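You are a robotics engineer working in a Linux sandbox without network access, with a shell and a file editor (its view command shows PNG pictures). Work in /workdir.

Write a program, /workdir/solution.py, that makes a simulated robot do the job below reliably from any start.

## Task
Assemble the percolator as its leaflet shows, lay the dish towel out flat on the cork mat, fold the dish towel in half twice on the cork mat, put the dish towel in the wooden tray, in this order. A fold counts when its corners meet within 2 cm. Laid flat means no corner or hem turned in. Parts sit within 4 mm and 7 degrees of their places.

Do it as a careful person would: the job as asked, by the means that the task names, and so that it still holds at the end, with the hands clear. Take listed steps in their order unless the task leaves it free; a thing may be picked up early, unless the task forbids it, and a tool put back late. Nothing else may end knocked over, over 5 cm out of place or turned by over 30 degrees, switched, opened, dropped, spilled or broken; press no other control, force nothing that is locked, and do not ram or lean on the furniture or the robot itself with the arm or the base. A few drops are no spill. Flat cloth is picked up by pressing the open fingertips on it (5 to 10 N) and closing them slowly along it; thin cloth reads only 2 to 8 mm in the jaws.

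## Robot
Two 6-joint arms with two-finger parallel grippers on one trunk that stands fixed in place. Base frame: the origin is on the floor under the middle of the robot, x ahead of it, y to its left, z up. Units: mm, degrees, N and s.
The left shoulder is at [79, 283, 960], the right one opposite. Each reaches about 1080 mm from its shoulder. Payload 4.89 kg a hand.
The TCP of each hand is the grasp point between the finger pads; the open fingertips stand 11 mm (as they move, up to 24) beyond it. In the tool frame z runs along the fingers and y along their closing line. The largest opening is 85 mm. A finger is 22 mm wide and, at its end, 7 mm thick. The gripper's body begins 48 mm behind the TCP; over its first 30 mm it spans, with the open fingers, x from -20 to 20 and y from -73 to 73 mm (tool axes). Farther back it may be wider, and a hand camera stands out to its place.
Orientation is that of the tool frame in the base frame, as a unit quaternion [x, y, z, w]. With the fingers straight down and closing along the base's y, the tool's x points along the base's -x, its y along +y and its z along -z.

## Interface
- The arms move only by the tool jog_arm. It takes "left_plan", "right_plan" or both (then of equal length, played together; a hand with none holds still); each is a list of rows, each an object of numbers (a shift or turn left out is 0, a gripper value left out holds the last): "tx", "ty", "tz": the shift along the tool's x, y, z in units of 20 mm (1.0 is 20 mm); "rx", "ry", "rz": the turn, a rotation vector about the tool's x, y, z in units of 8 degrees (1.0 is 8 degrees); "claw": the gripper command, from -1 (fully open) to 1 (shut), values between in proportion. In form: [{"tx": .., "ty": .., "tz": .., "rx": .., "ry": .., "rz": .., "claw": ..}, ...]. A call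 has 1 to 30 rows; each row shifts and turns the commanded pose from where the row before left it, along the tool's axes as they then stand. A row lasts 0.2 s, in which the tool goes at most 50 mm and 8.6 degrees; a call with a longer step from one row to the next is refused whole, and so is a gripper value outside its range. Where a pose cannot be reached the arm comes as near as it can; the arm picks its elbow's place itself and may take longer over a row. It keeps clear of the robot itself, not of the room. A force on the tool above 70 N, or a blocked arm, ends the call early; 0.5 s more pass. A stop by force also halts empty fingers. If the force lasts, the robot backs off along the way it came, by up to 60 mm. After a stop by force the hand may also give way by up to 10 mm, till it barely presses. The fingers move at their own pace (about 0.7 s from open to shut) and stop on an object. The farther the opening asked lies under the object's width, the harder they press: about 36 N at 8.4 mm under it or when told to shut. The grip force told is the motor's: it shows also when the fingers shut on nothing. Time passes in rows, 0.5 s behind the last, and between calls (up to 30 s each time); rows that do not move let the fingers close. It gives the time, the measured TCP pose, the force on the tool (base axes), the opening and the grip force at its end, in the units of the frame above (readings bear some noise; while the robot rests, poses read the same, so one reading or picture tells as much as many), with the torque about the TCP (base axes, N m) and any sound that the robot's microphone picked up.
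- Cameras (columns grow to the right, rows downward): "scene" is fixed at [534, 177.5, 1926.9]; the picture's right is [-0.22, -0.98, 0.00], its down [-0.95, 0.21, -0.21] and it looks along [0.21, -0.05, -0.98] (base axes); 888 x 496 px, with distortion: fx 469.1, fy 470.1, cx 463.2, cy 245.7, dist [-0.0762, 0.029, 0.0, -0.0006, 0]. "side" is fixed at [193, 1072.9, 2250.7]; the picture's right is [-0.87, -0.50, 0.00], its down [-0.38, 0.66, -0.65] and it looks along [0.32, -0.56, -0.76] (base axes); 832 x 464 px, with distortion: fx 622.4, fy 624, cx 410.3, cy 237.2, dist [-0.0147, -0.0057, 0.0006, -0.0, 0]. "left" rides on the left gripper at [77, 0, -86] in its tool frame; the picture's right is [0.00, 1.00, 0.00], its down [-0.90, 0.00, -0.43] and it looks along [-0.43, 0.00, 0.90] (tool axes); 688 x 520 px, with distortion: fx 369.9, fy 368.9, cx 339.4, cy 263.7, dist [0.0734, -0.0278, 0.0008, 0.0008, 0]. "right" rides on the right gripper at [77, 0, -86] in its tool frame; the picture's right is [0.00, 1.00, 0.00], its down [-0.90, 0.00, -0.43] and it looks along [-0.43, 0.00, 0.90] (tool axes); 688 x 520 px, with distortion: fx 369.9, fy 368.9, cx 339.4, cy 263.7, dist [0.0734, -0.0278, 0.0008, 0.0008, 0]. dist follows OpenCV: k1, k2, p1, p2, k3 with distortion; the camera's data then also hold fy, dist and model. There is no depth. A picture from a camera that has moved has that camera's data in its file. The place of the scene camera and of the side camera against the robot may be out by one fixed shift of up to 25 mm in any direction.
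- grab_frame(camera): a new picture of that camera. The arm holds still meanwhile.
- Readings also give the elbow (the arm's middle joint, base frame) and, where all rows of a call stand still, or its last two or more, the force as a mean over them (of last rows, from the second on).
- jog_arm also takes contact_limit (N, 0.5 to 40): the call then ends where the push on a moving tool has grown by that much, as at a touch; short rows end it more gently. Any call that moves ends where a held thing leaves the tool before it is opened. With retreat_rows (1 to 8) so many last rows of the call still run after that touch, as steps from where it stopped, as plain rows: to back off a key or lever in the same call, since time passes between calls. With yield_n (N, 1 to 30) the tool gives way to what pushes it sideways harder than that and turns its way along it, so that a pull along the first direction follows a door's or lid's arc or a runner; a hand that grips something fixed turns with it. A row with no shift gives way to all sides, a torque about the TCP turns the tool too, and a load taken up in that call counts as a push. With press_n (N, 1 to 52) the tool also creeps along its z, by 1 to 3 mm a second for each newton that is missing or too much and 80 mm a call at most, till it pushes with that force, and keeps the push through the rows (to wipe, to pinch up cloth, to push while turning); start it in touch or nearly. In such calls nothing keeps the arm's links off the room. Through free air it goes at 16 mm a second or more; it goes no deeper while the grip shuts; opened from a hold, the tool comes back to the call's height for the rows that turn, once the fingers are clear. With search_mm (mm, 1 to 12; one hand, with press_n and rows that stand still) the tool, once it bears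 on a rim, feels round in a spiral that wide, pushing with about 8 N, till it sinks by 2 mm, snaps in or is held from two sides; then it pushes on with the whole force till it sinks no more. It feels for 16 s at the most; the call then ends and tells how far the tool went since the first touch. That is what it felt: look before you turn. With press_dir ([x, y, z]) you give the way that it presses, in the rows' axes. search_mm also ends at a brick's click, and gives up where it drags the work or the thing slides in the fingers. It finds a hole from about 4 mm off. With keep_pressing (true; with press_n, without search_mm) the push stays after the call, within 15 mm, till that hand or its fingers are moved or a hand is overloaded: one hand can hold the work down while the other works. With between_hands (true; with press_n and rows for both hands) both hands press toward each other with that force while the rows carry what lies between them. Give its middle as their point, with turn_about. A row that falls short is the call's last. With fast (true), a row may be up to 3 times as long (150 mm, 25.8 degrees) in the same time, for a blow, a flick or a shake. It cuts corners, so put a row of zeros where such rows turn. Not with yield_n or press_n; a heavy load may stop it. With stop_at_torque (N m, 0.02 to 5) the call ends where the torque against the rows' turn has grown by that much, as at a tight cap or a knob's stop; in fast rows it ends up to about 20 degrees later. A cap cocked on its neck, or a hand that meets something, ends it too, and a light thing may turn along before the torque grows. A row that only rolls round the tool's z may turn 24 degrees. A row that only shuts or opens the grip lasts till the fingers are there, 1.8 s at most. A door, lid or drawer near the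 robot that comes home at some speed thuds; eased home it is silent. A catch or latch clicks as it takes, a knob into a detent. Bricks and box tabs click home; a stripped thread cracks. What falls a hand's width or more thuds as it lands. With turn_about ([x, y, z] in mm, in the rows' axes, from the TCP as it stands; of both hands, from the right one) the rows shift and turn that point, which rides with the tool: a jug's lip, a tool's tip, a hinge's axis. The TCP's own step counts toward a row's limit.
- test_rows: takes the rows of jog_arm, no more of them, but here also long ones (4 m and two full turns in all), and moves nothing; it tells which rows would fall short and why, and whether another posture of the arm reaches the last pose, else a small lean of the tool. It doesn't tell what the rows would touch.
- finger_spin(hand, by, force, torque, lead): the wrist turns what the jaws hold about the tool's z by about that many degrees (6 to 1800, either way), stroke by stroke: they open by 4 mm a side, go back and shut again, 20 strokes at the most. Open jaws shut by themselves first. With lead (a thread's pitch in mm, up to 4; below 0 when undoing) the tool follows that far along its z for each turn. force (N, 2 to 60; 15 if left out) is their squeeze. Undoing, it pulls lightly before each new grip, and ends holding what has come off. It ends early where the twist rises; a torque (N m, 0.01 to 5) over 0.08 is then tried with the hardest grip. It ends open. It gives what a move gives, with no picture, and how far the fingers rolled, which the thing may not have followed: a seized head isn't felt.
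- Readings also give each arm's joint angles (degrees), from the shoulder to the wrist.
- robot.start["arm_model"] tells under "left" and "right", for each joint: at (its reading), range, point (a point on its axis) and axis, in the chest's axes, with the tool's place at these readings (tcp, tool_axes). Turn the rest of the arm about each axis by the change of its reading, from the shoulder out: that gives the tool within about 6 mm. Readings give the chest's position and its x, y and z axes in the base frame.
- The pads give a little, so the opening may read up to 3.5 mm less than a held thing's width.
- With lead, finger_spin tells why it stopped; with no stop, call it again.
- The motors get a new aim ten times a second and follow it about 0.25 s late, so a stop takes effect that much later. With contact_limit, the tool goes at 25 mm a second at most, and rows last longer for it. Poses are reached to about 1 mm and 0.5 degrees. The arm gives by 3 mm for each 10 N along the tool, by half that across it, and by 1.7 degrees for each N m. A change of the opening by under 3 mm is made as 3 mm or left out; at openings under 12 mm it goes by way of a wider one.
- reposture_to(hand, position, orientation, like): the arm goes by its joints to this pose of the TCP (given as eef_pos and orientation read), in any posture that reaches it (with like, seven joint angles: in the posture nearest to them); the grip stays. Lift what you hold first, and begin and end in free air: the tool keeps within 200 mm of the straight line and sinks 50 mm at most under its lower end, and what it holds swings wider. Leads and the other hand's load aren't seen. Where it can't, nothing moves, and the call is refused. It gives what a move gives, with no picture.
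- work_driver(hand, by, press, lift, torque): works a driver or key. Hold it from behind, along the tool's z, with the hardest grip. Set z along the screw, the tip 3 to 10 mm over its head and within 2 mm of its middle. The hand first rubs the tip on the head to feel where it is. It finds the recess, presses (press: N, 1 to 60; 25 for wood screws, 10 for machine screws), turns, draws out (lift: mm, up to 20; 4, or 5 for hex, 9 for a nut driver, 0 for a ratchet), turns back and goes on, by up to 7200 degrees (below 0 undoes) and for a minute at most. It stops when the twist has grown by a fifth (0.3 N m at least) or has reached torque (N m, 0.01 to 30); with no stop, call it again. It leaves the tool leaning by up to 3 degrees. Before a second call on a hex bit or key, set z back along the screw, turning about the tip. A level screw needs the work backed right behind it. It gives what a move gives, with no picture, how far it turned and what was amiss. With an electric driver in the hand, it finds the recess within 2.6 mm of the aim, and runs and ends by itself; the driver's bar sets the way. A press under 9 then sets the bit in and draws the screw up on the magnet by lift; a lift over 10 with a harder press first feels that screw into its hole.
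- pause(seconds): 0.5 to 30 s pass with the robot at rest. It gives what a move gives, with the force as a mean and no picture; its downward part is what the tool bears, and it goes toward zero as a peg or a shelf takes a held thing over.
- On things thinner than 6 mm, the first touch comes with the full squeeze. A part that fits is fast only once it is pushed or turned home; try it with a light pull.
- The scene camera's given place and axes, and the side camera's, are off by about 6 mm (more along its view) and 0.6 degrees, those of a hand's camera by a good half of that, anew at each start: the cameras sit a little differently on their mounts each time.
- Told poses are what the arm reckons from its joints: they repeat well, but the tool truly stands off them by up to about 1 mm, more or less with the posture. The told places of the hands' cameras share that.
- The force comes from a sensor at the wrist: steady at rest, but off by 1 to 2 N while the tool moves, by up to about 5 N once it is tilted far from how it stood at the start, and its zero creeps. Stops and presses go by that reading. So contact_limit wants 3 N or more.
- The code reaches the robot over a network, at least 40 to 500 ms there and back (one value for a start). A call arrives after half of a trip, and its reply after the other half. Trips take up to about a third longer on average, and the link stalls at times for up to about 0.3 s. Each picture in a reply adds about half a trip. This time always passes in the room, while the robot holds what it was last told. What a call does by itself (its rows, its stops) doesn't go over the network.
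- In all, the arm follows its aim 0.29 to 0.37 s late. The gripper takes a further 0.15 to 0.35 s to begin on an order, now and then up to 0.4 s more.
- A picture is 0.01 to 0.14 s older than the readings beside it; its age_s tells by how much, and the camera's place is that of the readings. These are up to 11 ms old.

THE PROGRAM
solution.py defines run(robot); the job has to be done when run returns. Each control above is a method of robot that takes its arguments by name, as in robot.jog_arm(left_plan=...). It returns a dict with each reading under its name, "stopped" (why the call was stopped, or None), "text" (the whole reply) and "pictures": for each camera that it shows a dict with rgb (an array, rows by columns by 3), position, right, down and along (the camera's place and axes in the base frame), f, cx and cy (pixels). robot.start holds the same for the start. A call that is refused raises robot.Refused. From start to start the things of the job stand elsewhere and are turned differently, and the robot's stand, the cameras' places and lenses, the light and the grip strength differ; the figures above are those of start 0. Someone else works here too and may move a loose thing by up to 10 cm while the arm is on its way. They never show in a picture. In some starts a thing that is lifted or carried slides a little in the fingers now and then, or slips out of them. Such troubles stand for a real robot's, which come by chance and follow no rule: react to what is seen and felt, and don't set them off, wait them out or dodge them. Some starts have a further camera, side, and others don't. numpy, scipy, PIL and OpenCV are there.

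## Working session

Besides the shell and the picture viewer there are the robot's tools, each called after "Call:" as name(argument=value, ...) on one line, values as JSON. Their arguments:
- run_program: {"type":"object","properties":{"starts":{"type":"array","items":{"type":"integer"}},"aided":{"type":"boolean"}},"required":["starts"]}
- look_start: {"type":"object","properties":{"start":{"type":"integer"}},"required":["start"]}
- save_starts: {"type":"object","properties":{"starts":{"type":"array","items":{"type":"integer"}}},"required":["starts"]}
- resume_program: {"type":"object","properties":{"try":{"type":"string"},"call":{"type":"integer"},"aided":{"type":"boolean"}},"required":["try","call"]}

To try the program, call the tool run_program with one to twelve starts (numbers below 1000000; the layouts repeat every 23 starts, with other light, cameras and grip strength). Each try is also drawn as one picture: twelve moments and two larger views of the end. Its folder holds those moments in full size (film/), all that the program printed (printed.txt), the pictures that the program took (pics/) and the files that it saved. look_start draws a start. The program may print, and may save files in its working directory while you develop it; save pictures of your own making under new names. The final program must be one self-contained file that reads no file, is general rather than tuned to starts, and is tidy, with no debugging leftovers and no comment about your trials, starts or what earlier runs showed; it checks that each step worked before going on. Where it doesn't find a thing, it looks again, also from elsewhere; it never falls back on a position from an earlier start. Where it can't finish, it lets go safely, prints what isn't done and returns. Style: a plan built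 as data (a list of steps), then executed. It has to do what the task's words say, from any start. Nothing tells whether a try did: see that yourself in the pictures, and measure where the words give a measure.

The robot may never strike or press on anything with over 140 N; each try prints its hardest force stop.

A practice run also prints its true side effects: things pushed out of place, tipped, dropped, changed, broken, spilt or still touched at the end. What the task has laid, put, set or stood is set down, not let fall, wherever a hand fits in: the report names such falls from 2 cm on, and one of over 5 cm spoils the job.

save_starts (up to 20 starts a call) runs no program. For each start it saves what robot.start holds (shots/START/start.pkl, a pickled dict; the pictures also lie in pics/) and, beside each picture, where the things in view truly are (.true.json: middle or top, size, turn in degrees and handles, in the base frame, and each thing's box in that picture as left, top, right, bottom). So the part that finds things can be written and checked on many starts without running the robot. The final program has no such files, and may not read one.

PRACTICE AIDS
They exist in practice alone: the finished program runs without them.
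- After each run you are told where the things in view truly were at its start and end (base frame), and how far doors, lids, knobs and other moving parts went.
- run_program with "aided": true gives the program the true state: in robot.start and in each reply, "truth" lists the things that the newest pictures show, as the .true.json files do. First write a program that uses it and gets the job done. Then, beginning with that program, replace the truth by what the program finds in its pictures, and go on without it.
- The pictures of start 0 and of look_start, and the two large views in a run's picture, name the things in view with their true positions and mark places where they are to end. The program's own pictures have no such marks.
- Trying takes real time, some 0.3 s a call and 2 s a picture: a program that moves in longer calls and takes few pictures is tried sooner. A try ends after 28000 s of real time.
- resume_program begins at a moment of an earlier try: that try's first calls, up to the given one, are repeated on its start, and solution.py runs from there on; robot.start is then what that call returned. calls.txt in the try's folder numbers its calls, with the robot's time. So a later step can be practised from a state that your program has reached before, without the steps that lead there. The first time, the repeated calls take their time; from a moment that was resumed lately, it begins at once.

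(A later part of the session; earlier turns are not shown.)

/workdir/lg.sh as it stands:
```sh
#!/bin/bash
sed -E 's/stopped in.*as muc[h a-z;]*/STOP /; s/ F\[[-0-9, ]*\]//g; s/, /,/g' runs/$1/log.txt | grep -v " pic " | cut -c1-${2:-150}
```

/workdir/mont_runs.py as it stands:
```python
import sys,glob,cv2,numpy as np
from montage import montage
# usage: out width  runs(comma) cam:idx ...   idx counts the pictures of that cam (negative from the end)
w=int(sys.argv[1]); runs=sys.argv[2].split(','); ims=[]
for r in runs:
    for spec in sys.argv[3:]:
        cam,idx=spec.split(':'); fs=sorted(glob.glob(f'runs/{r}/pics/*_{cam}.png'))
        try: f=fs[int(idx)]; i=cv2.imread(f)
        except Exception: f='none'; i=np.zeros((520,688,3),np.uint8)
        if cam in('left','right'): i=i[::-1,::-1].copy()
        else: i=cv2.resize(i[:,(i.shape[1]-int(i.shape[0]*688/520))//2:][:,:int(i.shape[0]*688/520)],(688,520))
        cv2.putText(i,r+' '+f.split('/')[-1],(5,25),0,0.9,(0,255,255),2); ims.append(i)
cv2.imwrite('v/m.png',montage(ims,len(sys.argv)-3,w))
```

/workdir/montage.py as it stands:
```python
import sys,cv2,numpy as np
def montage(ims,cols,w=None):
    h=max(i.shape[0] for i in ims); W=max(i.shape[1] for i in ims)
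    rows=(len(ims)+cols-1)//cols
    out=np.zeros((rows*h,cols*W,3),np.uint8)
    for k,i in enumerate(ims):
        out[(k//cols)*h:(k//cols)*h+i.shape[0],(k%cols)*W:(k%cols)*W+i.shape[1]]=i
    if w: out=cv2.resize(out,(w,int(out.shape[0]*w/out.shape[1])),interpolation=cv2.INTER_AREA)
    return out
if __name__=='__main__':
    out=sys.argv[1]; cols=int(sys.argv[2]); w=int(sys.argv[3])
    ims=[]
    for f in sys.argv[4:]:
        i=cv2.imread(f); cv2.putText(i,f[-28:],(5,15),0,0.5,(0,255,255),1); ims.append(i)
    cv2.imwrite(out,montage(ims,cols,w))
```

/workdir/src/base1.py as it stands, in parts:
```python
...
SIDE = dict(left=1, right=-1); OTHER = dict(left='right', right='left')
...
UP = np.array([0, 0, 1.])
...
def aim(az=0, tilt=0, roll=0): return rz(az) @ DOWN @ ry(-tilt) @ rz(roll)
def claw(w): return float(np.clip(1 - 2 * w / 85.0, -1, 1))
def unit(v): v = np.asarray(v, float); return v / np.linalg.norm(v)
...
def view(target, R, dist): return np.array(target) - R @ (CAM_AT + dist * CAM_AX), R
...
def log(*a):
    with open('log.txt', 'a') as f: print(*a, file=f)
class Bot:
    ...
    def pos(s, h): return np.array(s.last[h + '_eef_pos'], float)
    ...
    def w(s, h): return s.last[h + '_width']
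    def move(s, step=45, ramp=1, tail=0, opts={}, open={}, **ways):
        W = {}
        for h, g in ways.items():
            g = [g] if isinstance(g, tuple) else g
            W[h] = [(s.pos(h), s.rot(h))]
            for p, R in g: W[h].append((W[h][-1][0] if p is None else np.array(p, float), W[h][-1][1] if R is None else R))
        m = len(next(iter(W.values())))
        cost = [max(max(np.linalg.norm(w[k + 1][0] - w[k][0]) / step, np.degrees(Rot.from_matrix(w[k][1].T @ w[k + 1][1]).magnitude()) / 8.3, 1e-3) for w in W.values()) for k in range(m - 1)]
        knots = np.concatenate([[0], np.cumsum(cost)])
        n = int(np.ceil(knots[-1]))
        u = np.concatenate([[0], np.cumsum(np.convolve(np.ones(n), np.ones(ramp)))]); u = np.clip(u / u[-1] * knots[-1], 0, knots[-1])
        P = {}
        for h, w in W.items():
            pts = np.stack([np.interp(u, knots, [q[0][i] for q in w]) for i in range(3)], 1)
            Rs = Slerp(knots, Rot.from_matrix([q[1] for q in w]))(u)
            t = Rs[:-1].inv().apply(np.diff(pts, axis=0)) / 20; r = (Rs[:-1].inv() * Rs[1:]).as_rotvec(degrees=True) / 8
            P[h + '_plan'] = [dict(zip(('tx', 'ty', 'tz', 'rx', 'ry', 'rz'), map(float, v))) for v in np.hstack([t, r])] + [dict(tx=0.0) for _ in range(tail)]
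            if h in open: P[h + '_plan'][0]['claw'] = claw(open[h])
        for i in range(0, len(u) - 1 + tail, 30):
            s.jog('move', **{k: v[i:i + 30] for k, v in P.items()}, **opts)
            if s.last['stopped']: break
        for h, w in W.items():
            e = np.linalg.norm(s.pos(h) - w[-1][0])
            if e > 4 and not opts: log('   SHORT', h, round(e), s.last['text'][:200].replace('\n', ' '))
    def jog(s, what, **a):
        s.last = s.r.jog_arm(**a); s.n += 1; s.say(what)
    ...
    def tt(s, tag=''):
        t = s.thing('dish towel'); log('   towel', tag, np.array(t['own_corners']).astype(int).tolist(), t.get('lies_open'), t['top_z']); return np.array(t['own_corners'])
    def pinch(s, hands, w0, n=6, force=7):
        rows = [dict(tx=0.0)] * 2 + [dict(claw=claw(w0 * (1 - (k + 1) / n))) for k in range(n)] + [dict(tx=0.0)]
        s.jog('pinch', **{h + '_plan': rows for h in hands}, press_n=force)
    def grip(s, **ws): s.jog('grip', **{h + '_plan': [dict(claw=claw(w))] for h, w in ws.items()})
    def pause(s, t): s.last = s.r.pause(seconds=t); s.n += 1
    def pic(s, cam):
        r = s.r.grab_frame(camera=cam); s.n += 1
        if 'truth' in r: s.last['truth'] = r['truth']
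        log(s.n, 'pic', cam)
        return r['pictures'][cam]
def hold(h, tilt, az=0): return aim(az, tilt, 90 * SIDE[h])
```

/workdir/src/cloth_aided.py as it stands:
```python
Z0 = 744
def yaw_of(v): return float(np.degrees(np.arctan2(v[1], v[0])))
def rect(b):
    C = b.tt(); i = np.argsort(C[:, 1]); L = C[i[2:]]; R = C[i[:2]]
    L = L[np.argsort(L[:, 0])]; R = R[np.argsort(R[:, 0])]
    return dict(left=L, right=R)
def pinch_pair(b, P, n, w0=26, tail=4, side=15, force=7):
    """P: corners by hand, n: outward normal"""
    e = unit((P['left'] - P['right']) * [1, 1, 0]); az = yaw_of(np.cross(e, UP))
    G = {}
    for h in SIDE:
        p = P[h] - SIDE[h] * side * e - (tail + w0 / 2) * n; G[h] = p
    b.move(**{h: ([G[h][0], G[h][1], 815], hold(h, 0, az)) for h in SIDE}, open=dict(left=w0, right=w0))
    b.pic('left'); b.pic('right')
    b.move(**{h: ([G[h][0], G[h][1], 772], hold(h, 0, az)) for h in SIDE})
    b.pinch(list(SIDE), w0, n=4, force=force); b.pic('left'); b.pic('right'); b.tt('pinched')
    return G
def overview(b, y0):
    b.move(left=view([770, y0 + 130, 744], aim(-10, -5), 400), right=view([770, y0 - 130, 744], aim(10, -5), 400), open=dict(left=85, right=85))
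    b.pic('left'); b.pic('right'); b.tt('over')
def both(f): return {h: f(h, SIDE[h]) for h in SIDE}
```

View /workdir/v/m.png

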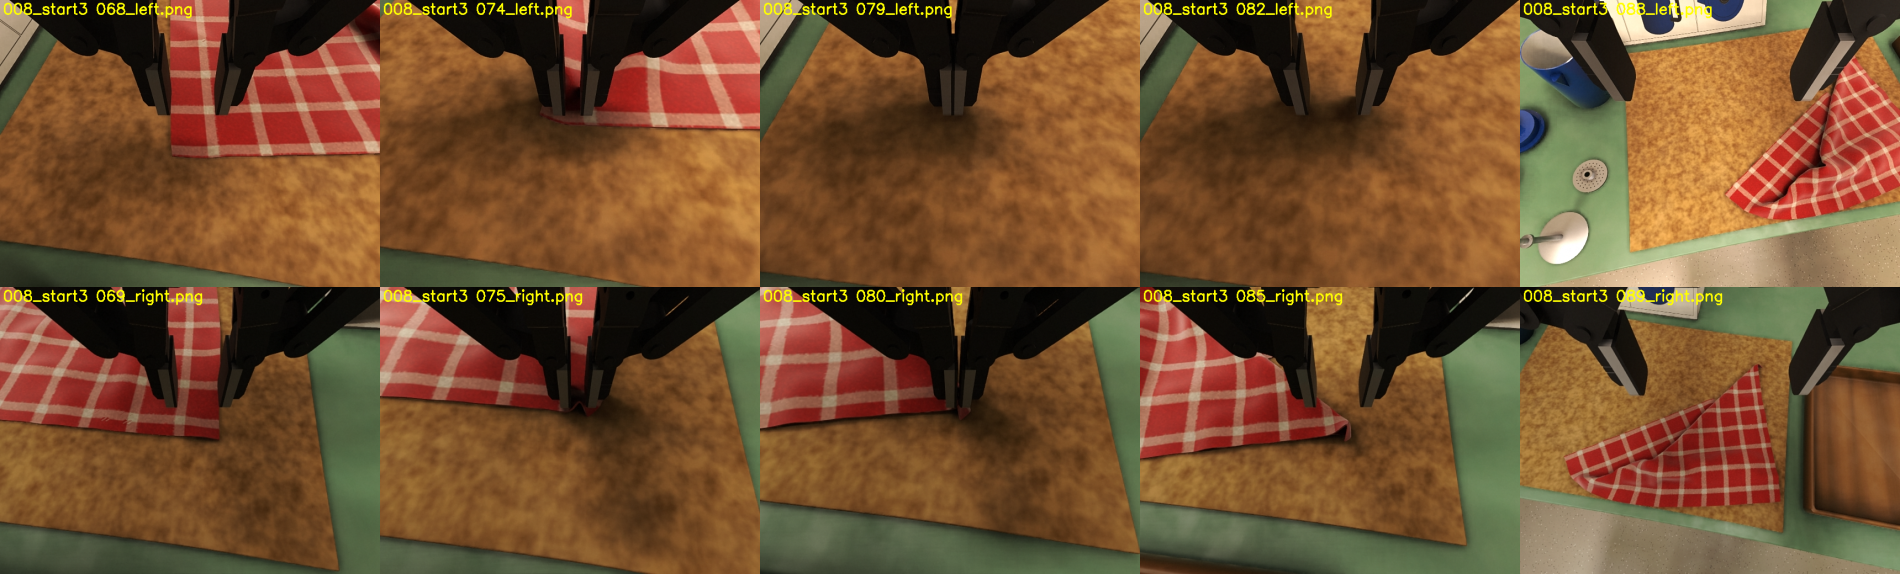

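```bash
cd /workdir; cat > src/e7.py <<'E'
def run(robot):
    b = Bot(robot); y0 = 30
    b.pause(0.5)
    for w0, tails, force, nrow in [(36, (4, 8), 7, 6), (46, (0, 4), 7, 8), (36, (10, 1), 9, 10), (28, (10, 14), 7, 6)]:
        Q = rect(b); P = {h: Q[h][1] for h in SIDE}
        e = unit((P['left'] - P['right']) * [1, 1, 0]); n = np.cross(e, UP); az = yaw_of(n)
        G = {h: P[h] - SIDE[h] * 16 * e - (t + w0 / 2) * n for h, t in zip(SIDE, tails)}
        log('TRY', w0, tails, force, nrow)
        b.move(**{h: ([G[h][0], G[h][1], 800], hold(h, 0, az)) for h in SIDE}, open=dict(left=w0, right=w0))
        b.move(**{h: ([G[h][0], G[h][1], 771], hold(h, 0, az)) for h in SIDE})
        b.pinch(list(SIDE), w0, n=nrow, force=force); log(b.last['text'][:60].replace('\n', ' '), {k: v for k, v in b.last.items() if k not in ('text', 'truth', 'pictures') and 'joint' not in k and 'chest' not in k and 'elbow' not in k and 'orient' not in k and 'moment' not in k}); b.pic('left'); b.pic('right'); b.tt('pinched')
        b.move(**both(lambda h, s: (b.pos(h) + [0, 0, 40], None))); b.tt('lifted')
        b.move(**both(lambda h, s: (b.pos(h) + [0, 0, -36], None)))
        b.grip(left=w0, right=w0)
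        b.move(**both(lambda h, s: (b.pos(h) + [0, 0, 30], None))); b.pic('left'); b.pic('right')
    b.tt()
E
cat src/base1.py src/cloth_aided.py src/e7.py > solution.py
```

```text
(no output)
```

Call:
resume_program(try="runs/007_start3", call=51, aided=true)

```text
start 3: the program ran to its end; ended at 163 s after 45 calls; force stops 0; side effects: none; picture: runs/009_start3/film.png
truly, at the start (base frame, mm): coffee pot middle [936.0, 387.0, 797.0], turned 5.0 degrees; pump stem middle [652.0, 421.0, 804.0], turned -82.0 degrees; coffee basket middle [737.0, 534.0, 758.0], turned 100.0 degrees; spreader plate middle [745.0, 384.0, 746.0], turned -94.0 degrees; coffee pot lid middle [851.0, 510.0, 759.0], turned 159.0 degrees; dish towel middle [794.0, 7.0, 770.0], its own corners [[665.0, 28.0, 749.0], [755.0, -4.0, 745.0], [913.0, 19.0, 745.0], [748.0, 23.0, 808.0]], 15% lying open; cork mat top [810.0, 40.0, 744.0], turned -90.0 degrees; wooden tray top [790.0, -383.0, 746.0], turned -90.0 degrees
truly, at the end (base frame, mm): coffee pot middle [936.0, 387.0, 797.0], turned 5.0 degrees; pump stem middle [652.0, 421.0, 804.0], turned -82.0 degrees; coffee basket middle [737.0, 534.0, 758.0], turned 100.0 degrees; spreader plate middle [745.0, 384.0, 746.0], turned -94.0 degrees; coffee pot lid middle [851.0, 510.0, 759.0], turned 159.0 degrees; dish towel middle [809.0, 32.0, 746.0], its own corners [[962.0, -154.0, 745.0], [703.0, -190.0, 745.0], [629.0, 214.0, 747.0], [914.0, 254.0, 745.0]], 95% lying open; cork mat top [810.0, 40.0, 744.0], turned -90.0 degrees; wooden tray top [790.0, -383.0, 746.0], turned -90.0 degrees; percolator leaflet middle [1130.0, 199.0, 873.0], turned -89.0 degrees; wooden tray middle [790.0, -383.0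, 757.0], turned -90.0 degrees
```

```bash
cd /workdir; ./lg.sh 009_start3 130| grep -v time_s; grep time_s runs/009_start3/log.txt | head -1 | cut -c1-700; python3 - <<'E'
import glob,cv2,numpy as np
from montage import montage
ims=[]
for cam in ('left','right'):
  for k,f in enumerate(sorted(glob.glob(f'runs/009_start3/pics/*_{cam}.png'))):
    i=cv2.imread(f)[::-1,::-1]
    i=cv2.resize(i[100:340,220:460],(240,240)); ims.append(i)
cv2.imwrite('v/m.png',montage(ims,8))
E
```

```text
   towel  [[929,-162,745],[633,-163,745],[614,224,766],[873,250,745]] 0.91 770.0
TRY 36 (4,8) 7 6
2 move r5 t 90.9  l:[854,229,800] w35.9 r:[901,-151,800] w36.3
3 move r7 t 92.0  l:[854,231,771] w35.9 r:[901,-150,770] w36.3
4 pinch r24 t 96.1  l:[854,230,770] w2.0 r:[902,-148,770] w2.0
   towel pinched [[913,-165,744],[653,-176,745],[607,228,748],[866,241,745]] 0.9 764.0
7 move r34 t 97.8  l:[853,231,806] w2.0 r:[901,-149,804] w2.0
   towel lifted [[905,-165,772],[664,-179,745],[607,223,748],[862,236,769]] 0.87 791.0
8 move r40 t 98.9  l:[853,231,771] w2.0 r:[901,-149,770] w2.0
9 grip r46 t 100.5  l:[854,232,770] w35.9 r:[901,-150,769] w35.9
10 move r50 t 101.6  l:[854,232,800] w35.9 r:[902,-150,799] w35.9
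   towel  [[935,-157,745],[663,-179,745],[603,220,747],[887,239,745]] 0.92 762.0
TRY 46 (0,4) 7 8
13 move r54 t 104.0  l:[866,219,801] w46.0 r:[906,-145,800] w46.0
14 move r58 t 105.0  l:[867,221,771] w46.0 r:[906,-144,771] w46.0
15 pinch r107 t 117.1  l:[867,220,770] w9.0 r:[907,-144,770] w2.7
   towel pinched [[910,-160,745],[674,-184,745],[614,225,748],[876,236,745]] 0.91 765.0
18 move r121 t 119.5  l:[867,221,806] w2.3 r:[906,-144,805] w2.7
   towel lifted [[909,-161,780],[681,-185,745],[621,222,748],[877,229,772]] 0.86 799.0
19 move r126 t 120.6  l:[866,221,772] w2.3 r:[906,-144,770] w2.7
20 grip r135 t 122.5  l:[867,221,770] w46.0 r:[906,-144,770] w46.4
21 move r139 t 123.6  l:[867,221,800] w46.0 r:[906,-144,800] w46.4
   towel  [[942,-157,745],[681,-185,745],[609,214,747],[891,247,745]] 0.93 759.0
TRY 36 (10,1) 9 10
24 move r145 t 126.0  l:[865,228,800] w35.9 r:[922,-144,800] w36.3
25 move r147 t 127.1  l:[865,227,772] w35.9 r:[921,-144,771] w36.3
26 pinch r197 t 137.4  l:[867,227,770] w2.3 r:[922,-143,770] w2.7
   towel pinched [[925,-159,745],[690,-188,745],[617,216,747],[880,247,745]] 0.91 759.0
29 move r208 t 139.1  l:[866,228,804] w2.3 r:[922,-143,804] w2.7
   towel lifted [[924,-160,778],[696,-190,745],[618,213,748],[871,245,766]] 0.87 794.0
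30 move r214 t 140.3  l:[866,228,770] w2.3 r:[922,-143,770] w2.7
31 grip r222 t 142.4  l:[865,228,768] w36.3 r:[921,-143,770] w35.9
32 move r224 t 143.5  l:[866,228,798] w36.3 r:[921,-143,798] w35.9
   towel  [[950,-158,745],[696,-190,745],[617,212,747],[905,250,745]] 0.94 760.0
TRY 28 (10,14) 7 6
35 move r229 t 145.9  l:[882,232,800] w27.7 r:[921,-146,800] w28.1
36 move r232 t 147.1  l:[883,231,771] w27.7 r:[920,-145,772] w28.1
37 pinch r275 t 156.1  l:[883,231,769] w1.6 r:[921,-145,771] w6.2
   towel pinched [[941,-156,745],[697,-191,745],[628,219,747],[897,248,745]] 0.91 761.0
40 move r290 t 158.6  l:[883,231,806] w1.6 r:[921,-145,807] w2.0
   towel lifted [[928,-157,760],[704,-191,745],[630,217,747],[889,247,758]] 0.91 796.0
41 move r294 t 159.6  l:[883,231,771] w1.6 r:[920,-145,773] w2.3
42 grip r300 t 161.3  l:[883,231,770] w27.7 r:[920,-144,771] w28.5
43 move r303 t 162.4  l:[883,231,800] w27.7 r:[920,-144,800] w28.5
   towel  [[962,-154,745],[703,-190,745],[629,214,747],[914,254,745]] 0.95 758.0
time_s: 96.1 left_eef_pos: [854.0, 230.5, 770.2] left_orient {'stopped': None, 'time_s': 96.1, 'left_eef_pos': [854.0, 230.5, 770.2], 'left_ft_force': [-0.2, -1.6, 7.3], 'left_mean force': [-0.8, -0.05, 6.55], 'left_width': 2.0, 'left_grasp_force': 34.9, 'right_eef_pos': [901.7, -148.5, 769.5], 'right_ft_force': [-0.5, 1.5, 7.9], 'right_mean force': [-0.69, 0.5, 6.5], 'right_width': 2.0, 'right_grasp_force': 34.7}
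```

View /workdir/v/m.png

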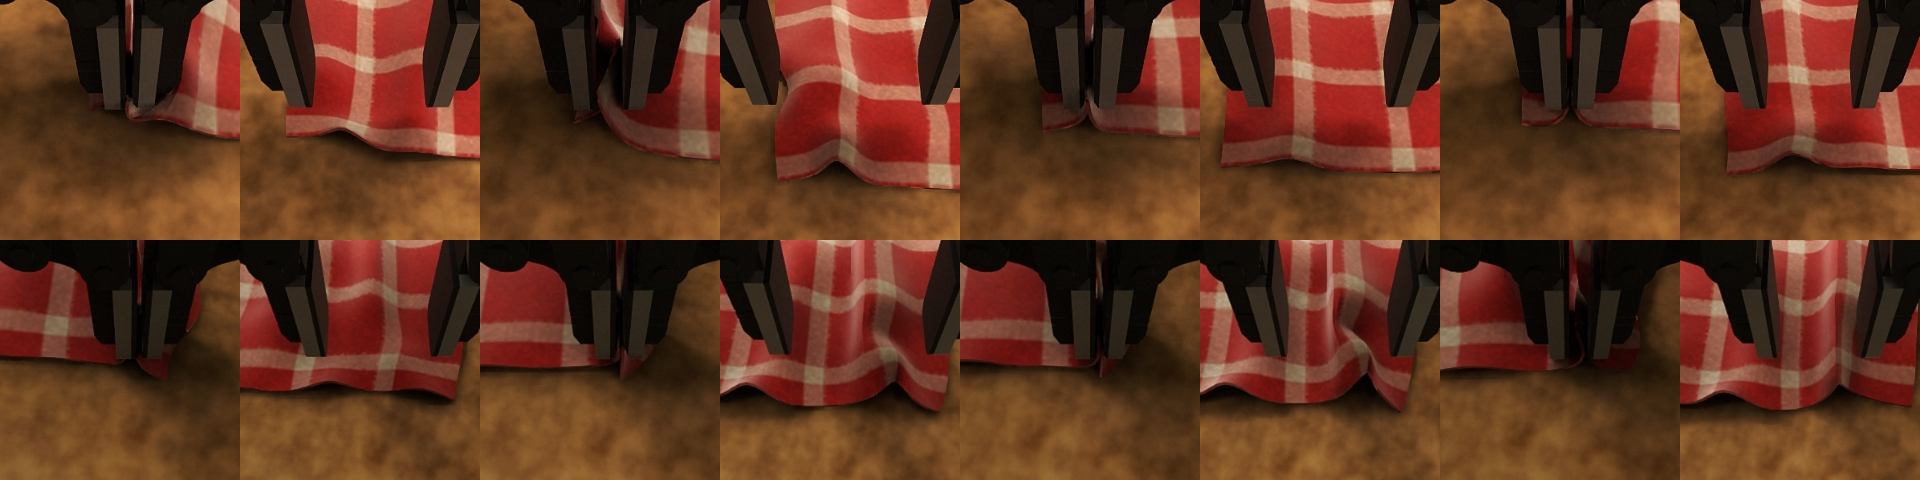

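```bash
cd /workdir; python3 - <<'E'
s=open('src/base1.py').read()
s=s.replace("[dict(claw=claw(w0 * (1 - (k + 1) / n))) for k in range(n)] + [dict(tx=0.0)]","[dict(claw=claw(w)) for w in list(np.linspace(w0, 14, n)[1:]) + [0]] + [dict(tx=0.0)]")
s=s.replace("s.last['text'][:200].replace('\\n', ' '))","'')")
open('src/base1.py','w').write(s)
s=open('src/cloth_aided.py').read()
s=s.replace("w0=26, tail=4, side=15","w0=36, tail=6, side=16").replace("815","800").replace("772","771")
s=s.replace("    return G\n","    assert min(b.w('left'), b.w('right')) > 0.8\n    return G\n")
open('src/cloth_aided.py','w').write(s)
E
cat > src/e6.py <<'E'
def run(robot):
    b = Bot(robot); y0 = 30
    b.pause(0.5)
    Q = rect(b); P = {h: Q[h][1] for h in SIDE}
    e = unit((P['left'] - P['right']) * [1, 1, 0]); n = np.cross(e, UP)
    G = pinch_pair(b, P, n); E = 420 - 32 + 2
    b.move(**both(lambda h, s: [(G[h] + [-20, 0, 80], None), ([640, y0 + s * E / 2, 1070], hold(h, 0))]), ramp=3, tail=2)
    b.tt('hang'); assert not b.last['stopped']
    b.move(**both(lambda h, s: [([585, y0 + s * E / 2, 1045], None), ([850, y0 + s * E / 2, 800], None), ([890, y0 + s * E / 2, 773], None)]), ramp=2, step=35)
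    b.tt('laid'); b.pic('left'); b.pic('right')
    b.move(**both(lambda h, s: (b.pos(h) + [16, 0, -3 * (s > 0)], None)), step=6, open=dict(left=36, right=36)); b.tt('opened'); b.pic('left'); b.pic('right')
    b.move(**both(lambda h, s: (b.pos(h) + [0, 0, 40], None))); b.pic('left'); b.pic('right')
    overview(b, y0)
    log('MARK flat', b.n)
    Q = rect(b); P = {h: Q[h][1] for h in SIDE}
    e = unit((P['left'] - P['right']) * [1, 1, 0]); n = np.cross(e, UP)
    G = pinch_pair(b, P, n)
    def arc(h, s):
        a = G[h].copy(); z = Q[h][0] - s * 16 * e + 38 * n; a[2] = z[2] = 772
        return [(a + (z - a) * (1 - np.cos(t)) / 2 + UP * (95 * np.sin(t) + 5), None) for t in np.linspace(0, np.pi, 9)[1:]]
    b.move(**both(arc), step=30); b.tt('folded'); b.pic('left'); b.pic('right')
    b.grip(left=30, right=30); b.tt('opened'); b.pic('left'); b.pic('right')
    b.move(**both(lambda h, s: [(b.pos(h) - 45 * n + [0, 0, 0], None), (b.pos(h) - 55 * n + [0, 0, 40], None)]), step=20); b.tt('left'); b.pic('left'); b.pic('right')
    overview(b, y0)
E
cat src/base1.py src/cloth_aided.py src/e6.py > solution.py
```

```text
(no output)
```

Call:
resume_program(try="runs/007_start3", call=51, aided=true)

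```text
start 3: the program ran to its end; ended at 141 s after 40 calls; force stops 0; side effects: none; picture: runs/010_start3/film.png
truly, at the start (base frame, mm): coffee pot middle [936.0, 387.0, 797.0], turned 5.0 degrees; pump stem middle [652.0, 421.0, 804.0], turned -82.0 degrees; coffee basket middle [737.0, 534.0, 758.0], turned 100.0 degrees; spreader plate middle [745.0, 384.0, 746.0], turned -94.0 degrees; coffee pot lid middle [851.0, 510.0, 759.0], turned 159.0 degrees; dish towel middle [794.0, 7.0, 770.0], its own corners [[665.0, 28.0, 749.0], [755.0, -4.0, 745.0], [913.0, 19.0, 745.0], [748.0, 23.0, 808.0]], 15% lying open; cork mat top [810.0, 40.0, 744.0], turned -90.0 degrees; wooden tray top [790.0, -383.0, 746.0], turned -90.0 degrees
truly, at the end (base frame, mm): coffee pot middle [936.0, 387.0, 797.0], turned 5.0 degrees; pump stem middle [652.0, 421.0, 804.0], turned -82.0 degrees; coffee basket middle [737.0, 534.0, 758.0], turned 100.0 degrees; spreader plate middle [745.0, 384.0, 746.0], turned -94.0 degrees; coffee pot lid middle [851.0, 510.0, 759.0], turned 159.0 degrees; dish towel middle [692.0, 43.0, 748.0], its own corners [[712.0, -165.0, 749.0], [658.0, -163.0, 745.0], [624.0, 236.0, 746.0], [702.0, 250.0, 750.0]], 37% lying open; cork mat top [810.0, 40.0, 744.0], turned -90.0 degrees; wooden tray top [790.0, -383.0, 746.0], turned -90.0 degrees; wooden tray middle [790.0, -383.0, 757.0], turned -90.0 degrees
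```

```bash
cd /workdir; ./lg.sh 010_start3 120; python3 mont_runs.py 1900 010_start3 left:2 left:3 left:4 left:5 right:5; cp v/m.png v/a.png;  python3 mont_runs.py 1900 010_start3 right:8 right:9 right:10 left:11 right:11; python3 -c "
import cv2,numpy as np
cv2.imwrite('v/m.png',np.vstack([cv2.imread('v/a.png'),cv2.imread('v/m.png')]))"
```

```text
   towel  [[929,-162,745],[633,-163,745],[614,224,766],[873,250,745]] 0.91 770.0
2 move r4 t 91.1  l:[852,229,800] w35.9 r:[903,-151,799] w36.3
5 move r12 t 93.0  l:[851,231,772] w35.9 r:[903,-150,771] w36.3
6 pinch r43 t 100.7  l:[852,231,769] w2.3 r:[903,-149,770] w4.7
   towel pinched [[912,-164,744],[651,-175,745],[597,220,748],[864,248,745]] 0.89 762.0
9 move r69 t 104.8  l:[641,225,1067] w2.3 r:[642,-165,1067] w2.3
   towel hang [[642,-178,1035],[654,-166,789],[648,245,789],[648,241,1029]] 0.1 1056.0
10 move r88 t 108.7  l:[890,224,774] w2.3 r:[889,-165,775] w2.3
   towel laid [[886,-178,744],[639,-169,745],[636,244,749],[880,236,745]] 0.87 763.0
13 move r100 t 110.8  l:[906,225,771] w36.3 r:[904,-165,773] w36.3
   towel opened [[889,-178,745],[643,-169,745],[639,243,749],[880,236,745]] 0.91 757.0
16 move r108 t 112.5  l:[906,225,810] w36.3 r:[904,-165,813] w36.3
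19 move r115 t 116.0  l:[699,170,1025] w85.0 r:[701,-112,1027] w84.6
   towel over [[889,-177,745],[643,-169,745],[639,243,749],[880,236,745]] 0.91 758.0
MARK flat 21
   towel  [[889,-177,745],[643,-169,745],[639,243,749],[880,236,745]] 0.91 758.0
22 move r124 t 119.5  l:[856,220,800] w36.3 r:[864,-161,800] w35.9
25 move r131 t 121.2  l:[857,220,771] w36.3 r:[865,-162,771] w35.9
26 pinch r171 t 128.9  l:[858,219,770] w3.1 r:[865,-162,770] w4.7
   towel pinched [[879,-178,745],[657,-170,745],[650,245,747],[867,235,745]] 0.83 760.0
29 move r195 t 132.4  l:[676,229,774] w3.1 r:[680,-152,774] w2.3
   towel folded [[724,-161,754],[658,-164,745],[647,234,757],[721,247,750]] 0.35 771.0
32 grip r208 t 134.5  l:[676,229,774] w30.0 r:[681,-152,775] w30.4
   towel opened [[735,-153,755],[657,-164,745],[648,242,748],[728,248,751]] 0.36 772.0
35 move r221 t 137.0  l:[621,228,813] w30.0 r:[625,-153,814] w30.4
   towel left [[712,-165,749],[658,-163,745],[624,236,746],[702,250,750]] 0.37 762.0
38 move r229 t 140.4  l:[700,172,1026] w85.0 r:[701,-113,1026] w85.0
   towel over [[712,-165,749],[658,-163,745],[624,236,746],[702,250,750]] 0.37 762.0
```

View /workdir/v/m.png

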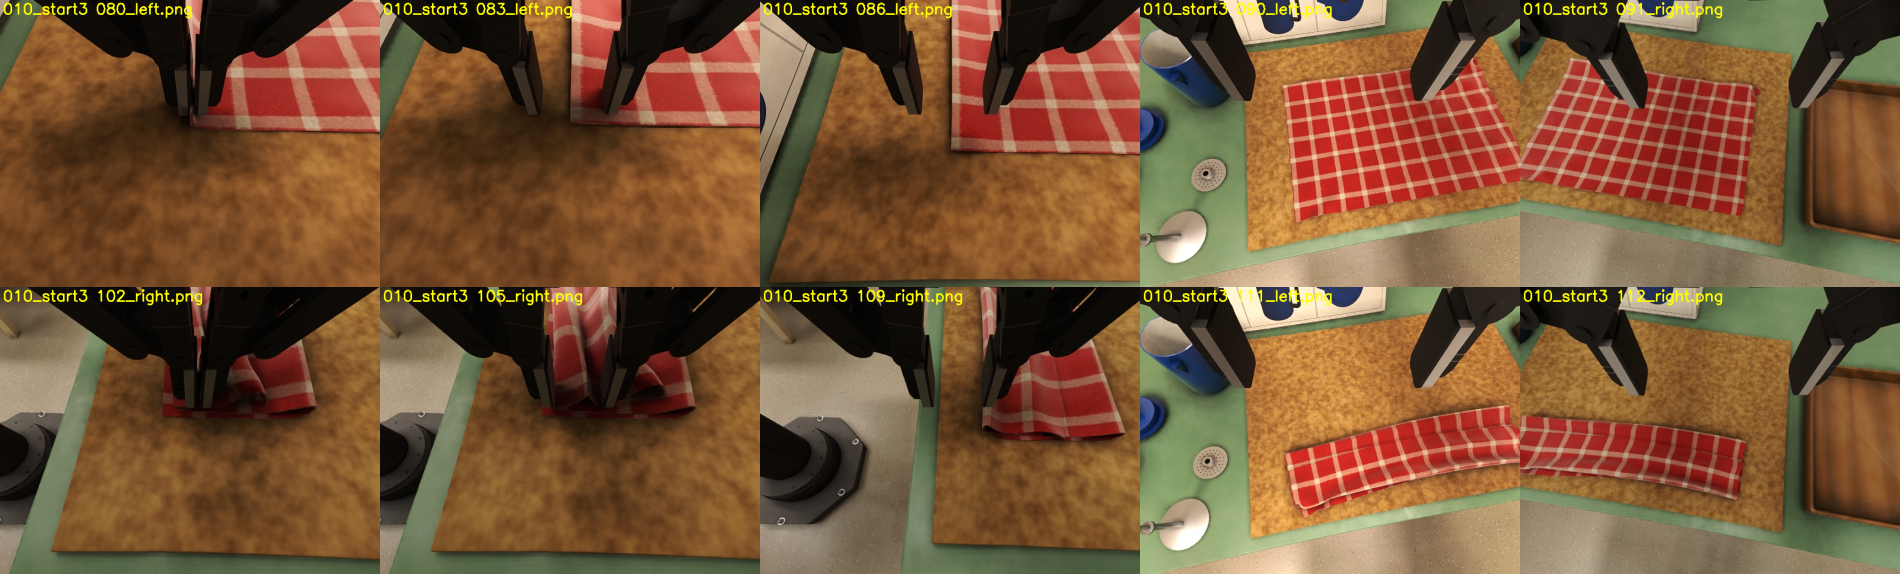

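```bash
cd /workdir; python3 - <<'E'
s=open('src/base1.py').read()
a=s.index("        rows = [dict(tx=0.0)] * 2 +"); b=s.index("\n",a)
s=s[:a]+"        rows = [dict(tx=0.0)] + [dict(claw=claw(w), tx=0.002 * (-1) ** k) for k, w in enumerate(list(np.linspace(w0, 13, int(w0 / 6))[1:]) + [0] * 4)]"+s[b:]
open('src/base1.py','w').write(s)
E
cat >> src/cloth_aided.py <<'E'
def fold1(b, y0):
    Q = rect(b); M = {h: Q[h].mean(0) for h in SIDE}
    e = unit((M['left'] - M['right']) * [1, 1, 0]); n = np.cross(e, UP)
    G = pinch_pair(b, M, n, w0=40, tail=-20); E = 390
    b.move(**both(lambda h, s: ([830, y0 + s * E / 2, 915], hold(h, 0))), ramp=2, tail=2); b.tt('hang1')
    b.move(**both(lambda h, s: [([780, y0 + s * E / 2, 880], hold(h, 10)), ([690, y0 + s * E / 2, 790], hold(h, 35)), ([660, y0 + s * E / 2, 772], hold(h, 40))]), ramp=2, step=30)
    b.tt('laid1'); b.pic('left'); b.pic('right')
    b.move(**both(lambda h, s: (b.pos(h) + [0, 0, 5], None)), open=dict(left=20, right=20), tail=2); b.tt('opened')
    b.move(**both(lambda h, s: [(b.pos(h) + [-25, 0, 10], None), (b.pos(h) + [-40, 0, 50], None)])); b.pic('left'); b.pic('right')
    overview(b, y0)
def fold2(b, y0, w0=60, force=8):
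    C = b.tt(); e = unit((C[C[:, 1] > y0].mean(0) - C[C[:, 1] < y0].mean(0)) * [1, 1, 0]); n = np.cross(e, UP)
    c = C.mean(0) - 68 * n; az = yaw_of(n)
    b.move(left=([560, y0 + 380, 1050], None), right=([c[0], c[1], 800], aim(az)), open=dict(right=w0)); b.pic('right')
    b.move(right=([c[0], c[1], 770], None))
    b.pinch(['right'], w0, force=force); b.pic('right'); b.tt('pinched2')
    b.move(right=([c[0] + 20, c[1], 985], None), ramp=2, tail=2); b.tt('hang2'); b.pic('left'); b.pic('scene')
    b.move(right=([c[0] + 170, c[1], 985], hold('right', 0)), left=view([850, c[1], 880], aim(-40, 50), 300), ramp=4, tail=2); b.tt('hang2'); b.pic('left')
    b.move(right=[([820, c[1], 935], hold('right', 10)), ([690, c[1], 795], hold('right', 35)), ([655, c[1], 775], hold('right', 40))], left=[(None, None), ([560, y0 + 380, 1050], None), (None, None)], ramp=2, step=30)
    b.tt('laid2'); b.pic('right')
    b.move(right=(b.pos('right') + [0, 0, 6], None), open=dict(right=28), tail=2); b.tt('opened')
    b.move(right=[(b.pos('right') + [-25, 0, 10], None), (b.pos('right') + [-40, 0, 50], None)]); b.pic('right')
    overview(b, y0)
E
cat > src/e6.py <<'E'
def run(robot):
    b = Bot(robot); y0 = 30
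    b.pause(0.5)
    Q = rect(b); P = {h: Q[h][1] for h in SIDE}
    e = unit((P['left'] - P['right']) * [1, 1, 0]); n = np.cross(e, UP)
    G = pinch_pair(b, P, n); E = 420 - 32 + 2
    b.move(**both(lambda h, s: [(G[h] + [-20, 0, 80], None), ([640, y0 + s * E / 2, 1060], hold(h, 0))]), ramp=3, tail=1)
    b.tt('hang'); assert not b.last['stopped']
    b.move(**both(lambda h, s: [([600, y0 + s * E / 2, 1035], None), ([860, y0 + s * E / 2, 815], hold(h, 0 if s > 0 else 25)), ([915, y0 + s * E / 2, 792 if s > 0 else 784], None)]), ramp=2, step=35)
    b.tt('laid'); b.pic('left'); b.pic('right')
    b.grip(left=50, right=40); b.tt('opened'); b.pic('left'); b.pic('right')
    b.move(**both(lambda h, s: (b.pos(h) + [0, 0, 40], None))); b.pic('left'); b.pic('right'); b.tt('up')
    Q = rect(b); P = {h: Q[h][0] for h in SIDE}
    e = unit((P['left'] - P['right']) * [1, 1, 0]); n = -np.cross(e, UP)
    G = pinch_pair(b, P, n, tail=10)
    b.move(**both(lambda h, s: (b.pos(h) + [-30, 0, 8], None)), step=15); b.tt('dragged')
    b.move(**both(lambda h, s: (b.pos(h) + [0, 0, -8 if s > 0 else 8], None)))
    b.move(**both(lambda h, s: (b.pos(h) + [-20 if s > 0 else 0, 0, 0], None)), step=5, open=dict(left=40, right=40)); b.tt('opened'); b.pic('left'); b.pic('right')
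    b.move(**both(lambda h, s: (b.pos(h) + [0, 0, 40], None))); b.pic('left'); b.pic('right')
    overview(b, y0)
    fold1(b, y0)
    fold2(b, y0)
E
cat src/base1.py src/cloth_aided.py src/e6.py > solution.py
```

```text
(no output)
```

Call:
resume_program(try="runs/007_start3", call=51, aided=true)

```text
start 3: the program ran to its end; ended at 193 s after 72 calls; force stops 0; side effects: none; picture: runs/011_start3/film.png
truly, at the start (base frame, mm): coffee pot middle [936.0, 387.0, 797.0], turned 5.0 degrees; pump stem middle [652.0, 421.0, 804.0], turned -82.0 degrees; coffee basket middle [737.0, 534.0, 758.0], turned 100.0 degrees; spreader plate middle [745.0, 384.0, 746.0], turned -94.0 degrees; coffee pot lid middle [851.0, 510.0, 759.0], turned 159.0 degrees; dish towel middle [794.0, 7.0, 770.0], its own corners [[665.0, 28.0, 749.0], [755.0, -4.0, 745.0], [913.0, 19.0, 745.0], [748.0, 23.0, 808.0]], 15% lying open; cork mat top [810.0, 40.0, 744.0], turned -90.0 degrees; wooden tray top [790.0, -383.0, 746.0], turned -90.0 degrees
truly, at the end (base frame, mm): coffee pot middle [936.0, 387.0, 797.0], turned 5.0 degrees; pump stem middle [652.0, 421.0, 804.0], turned -82.0 degrees; coffee basket middle [737.0, 534.0, 758.0], turned 100.0 degrees; spreader plate middle [745.0, 384.0, 746.0], turned -94.0 degrees; coffee pot lid middle [851.0, 510.0, 759.0], turned 159.0 degrees; dish towel middle [745.0, 31.0, 753.0], its own corners [[854.0, 79.0, 751.0], [847.0, 85.0, 749.0], [841.0, 110.0, 750.0], [819.0, 115.0, 745.0]], 26% lying open; cork mat top [810.0, 40.0, 744.0], turned -90.0 degrees; wooden tray top [790.0, -383.0, 746.0], turned -90.0 degrees; wooden tray middle [790.0, -383.0, 757.0], turned -90.0 degrees
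```

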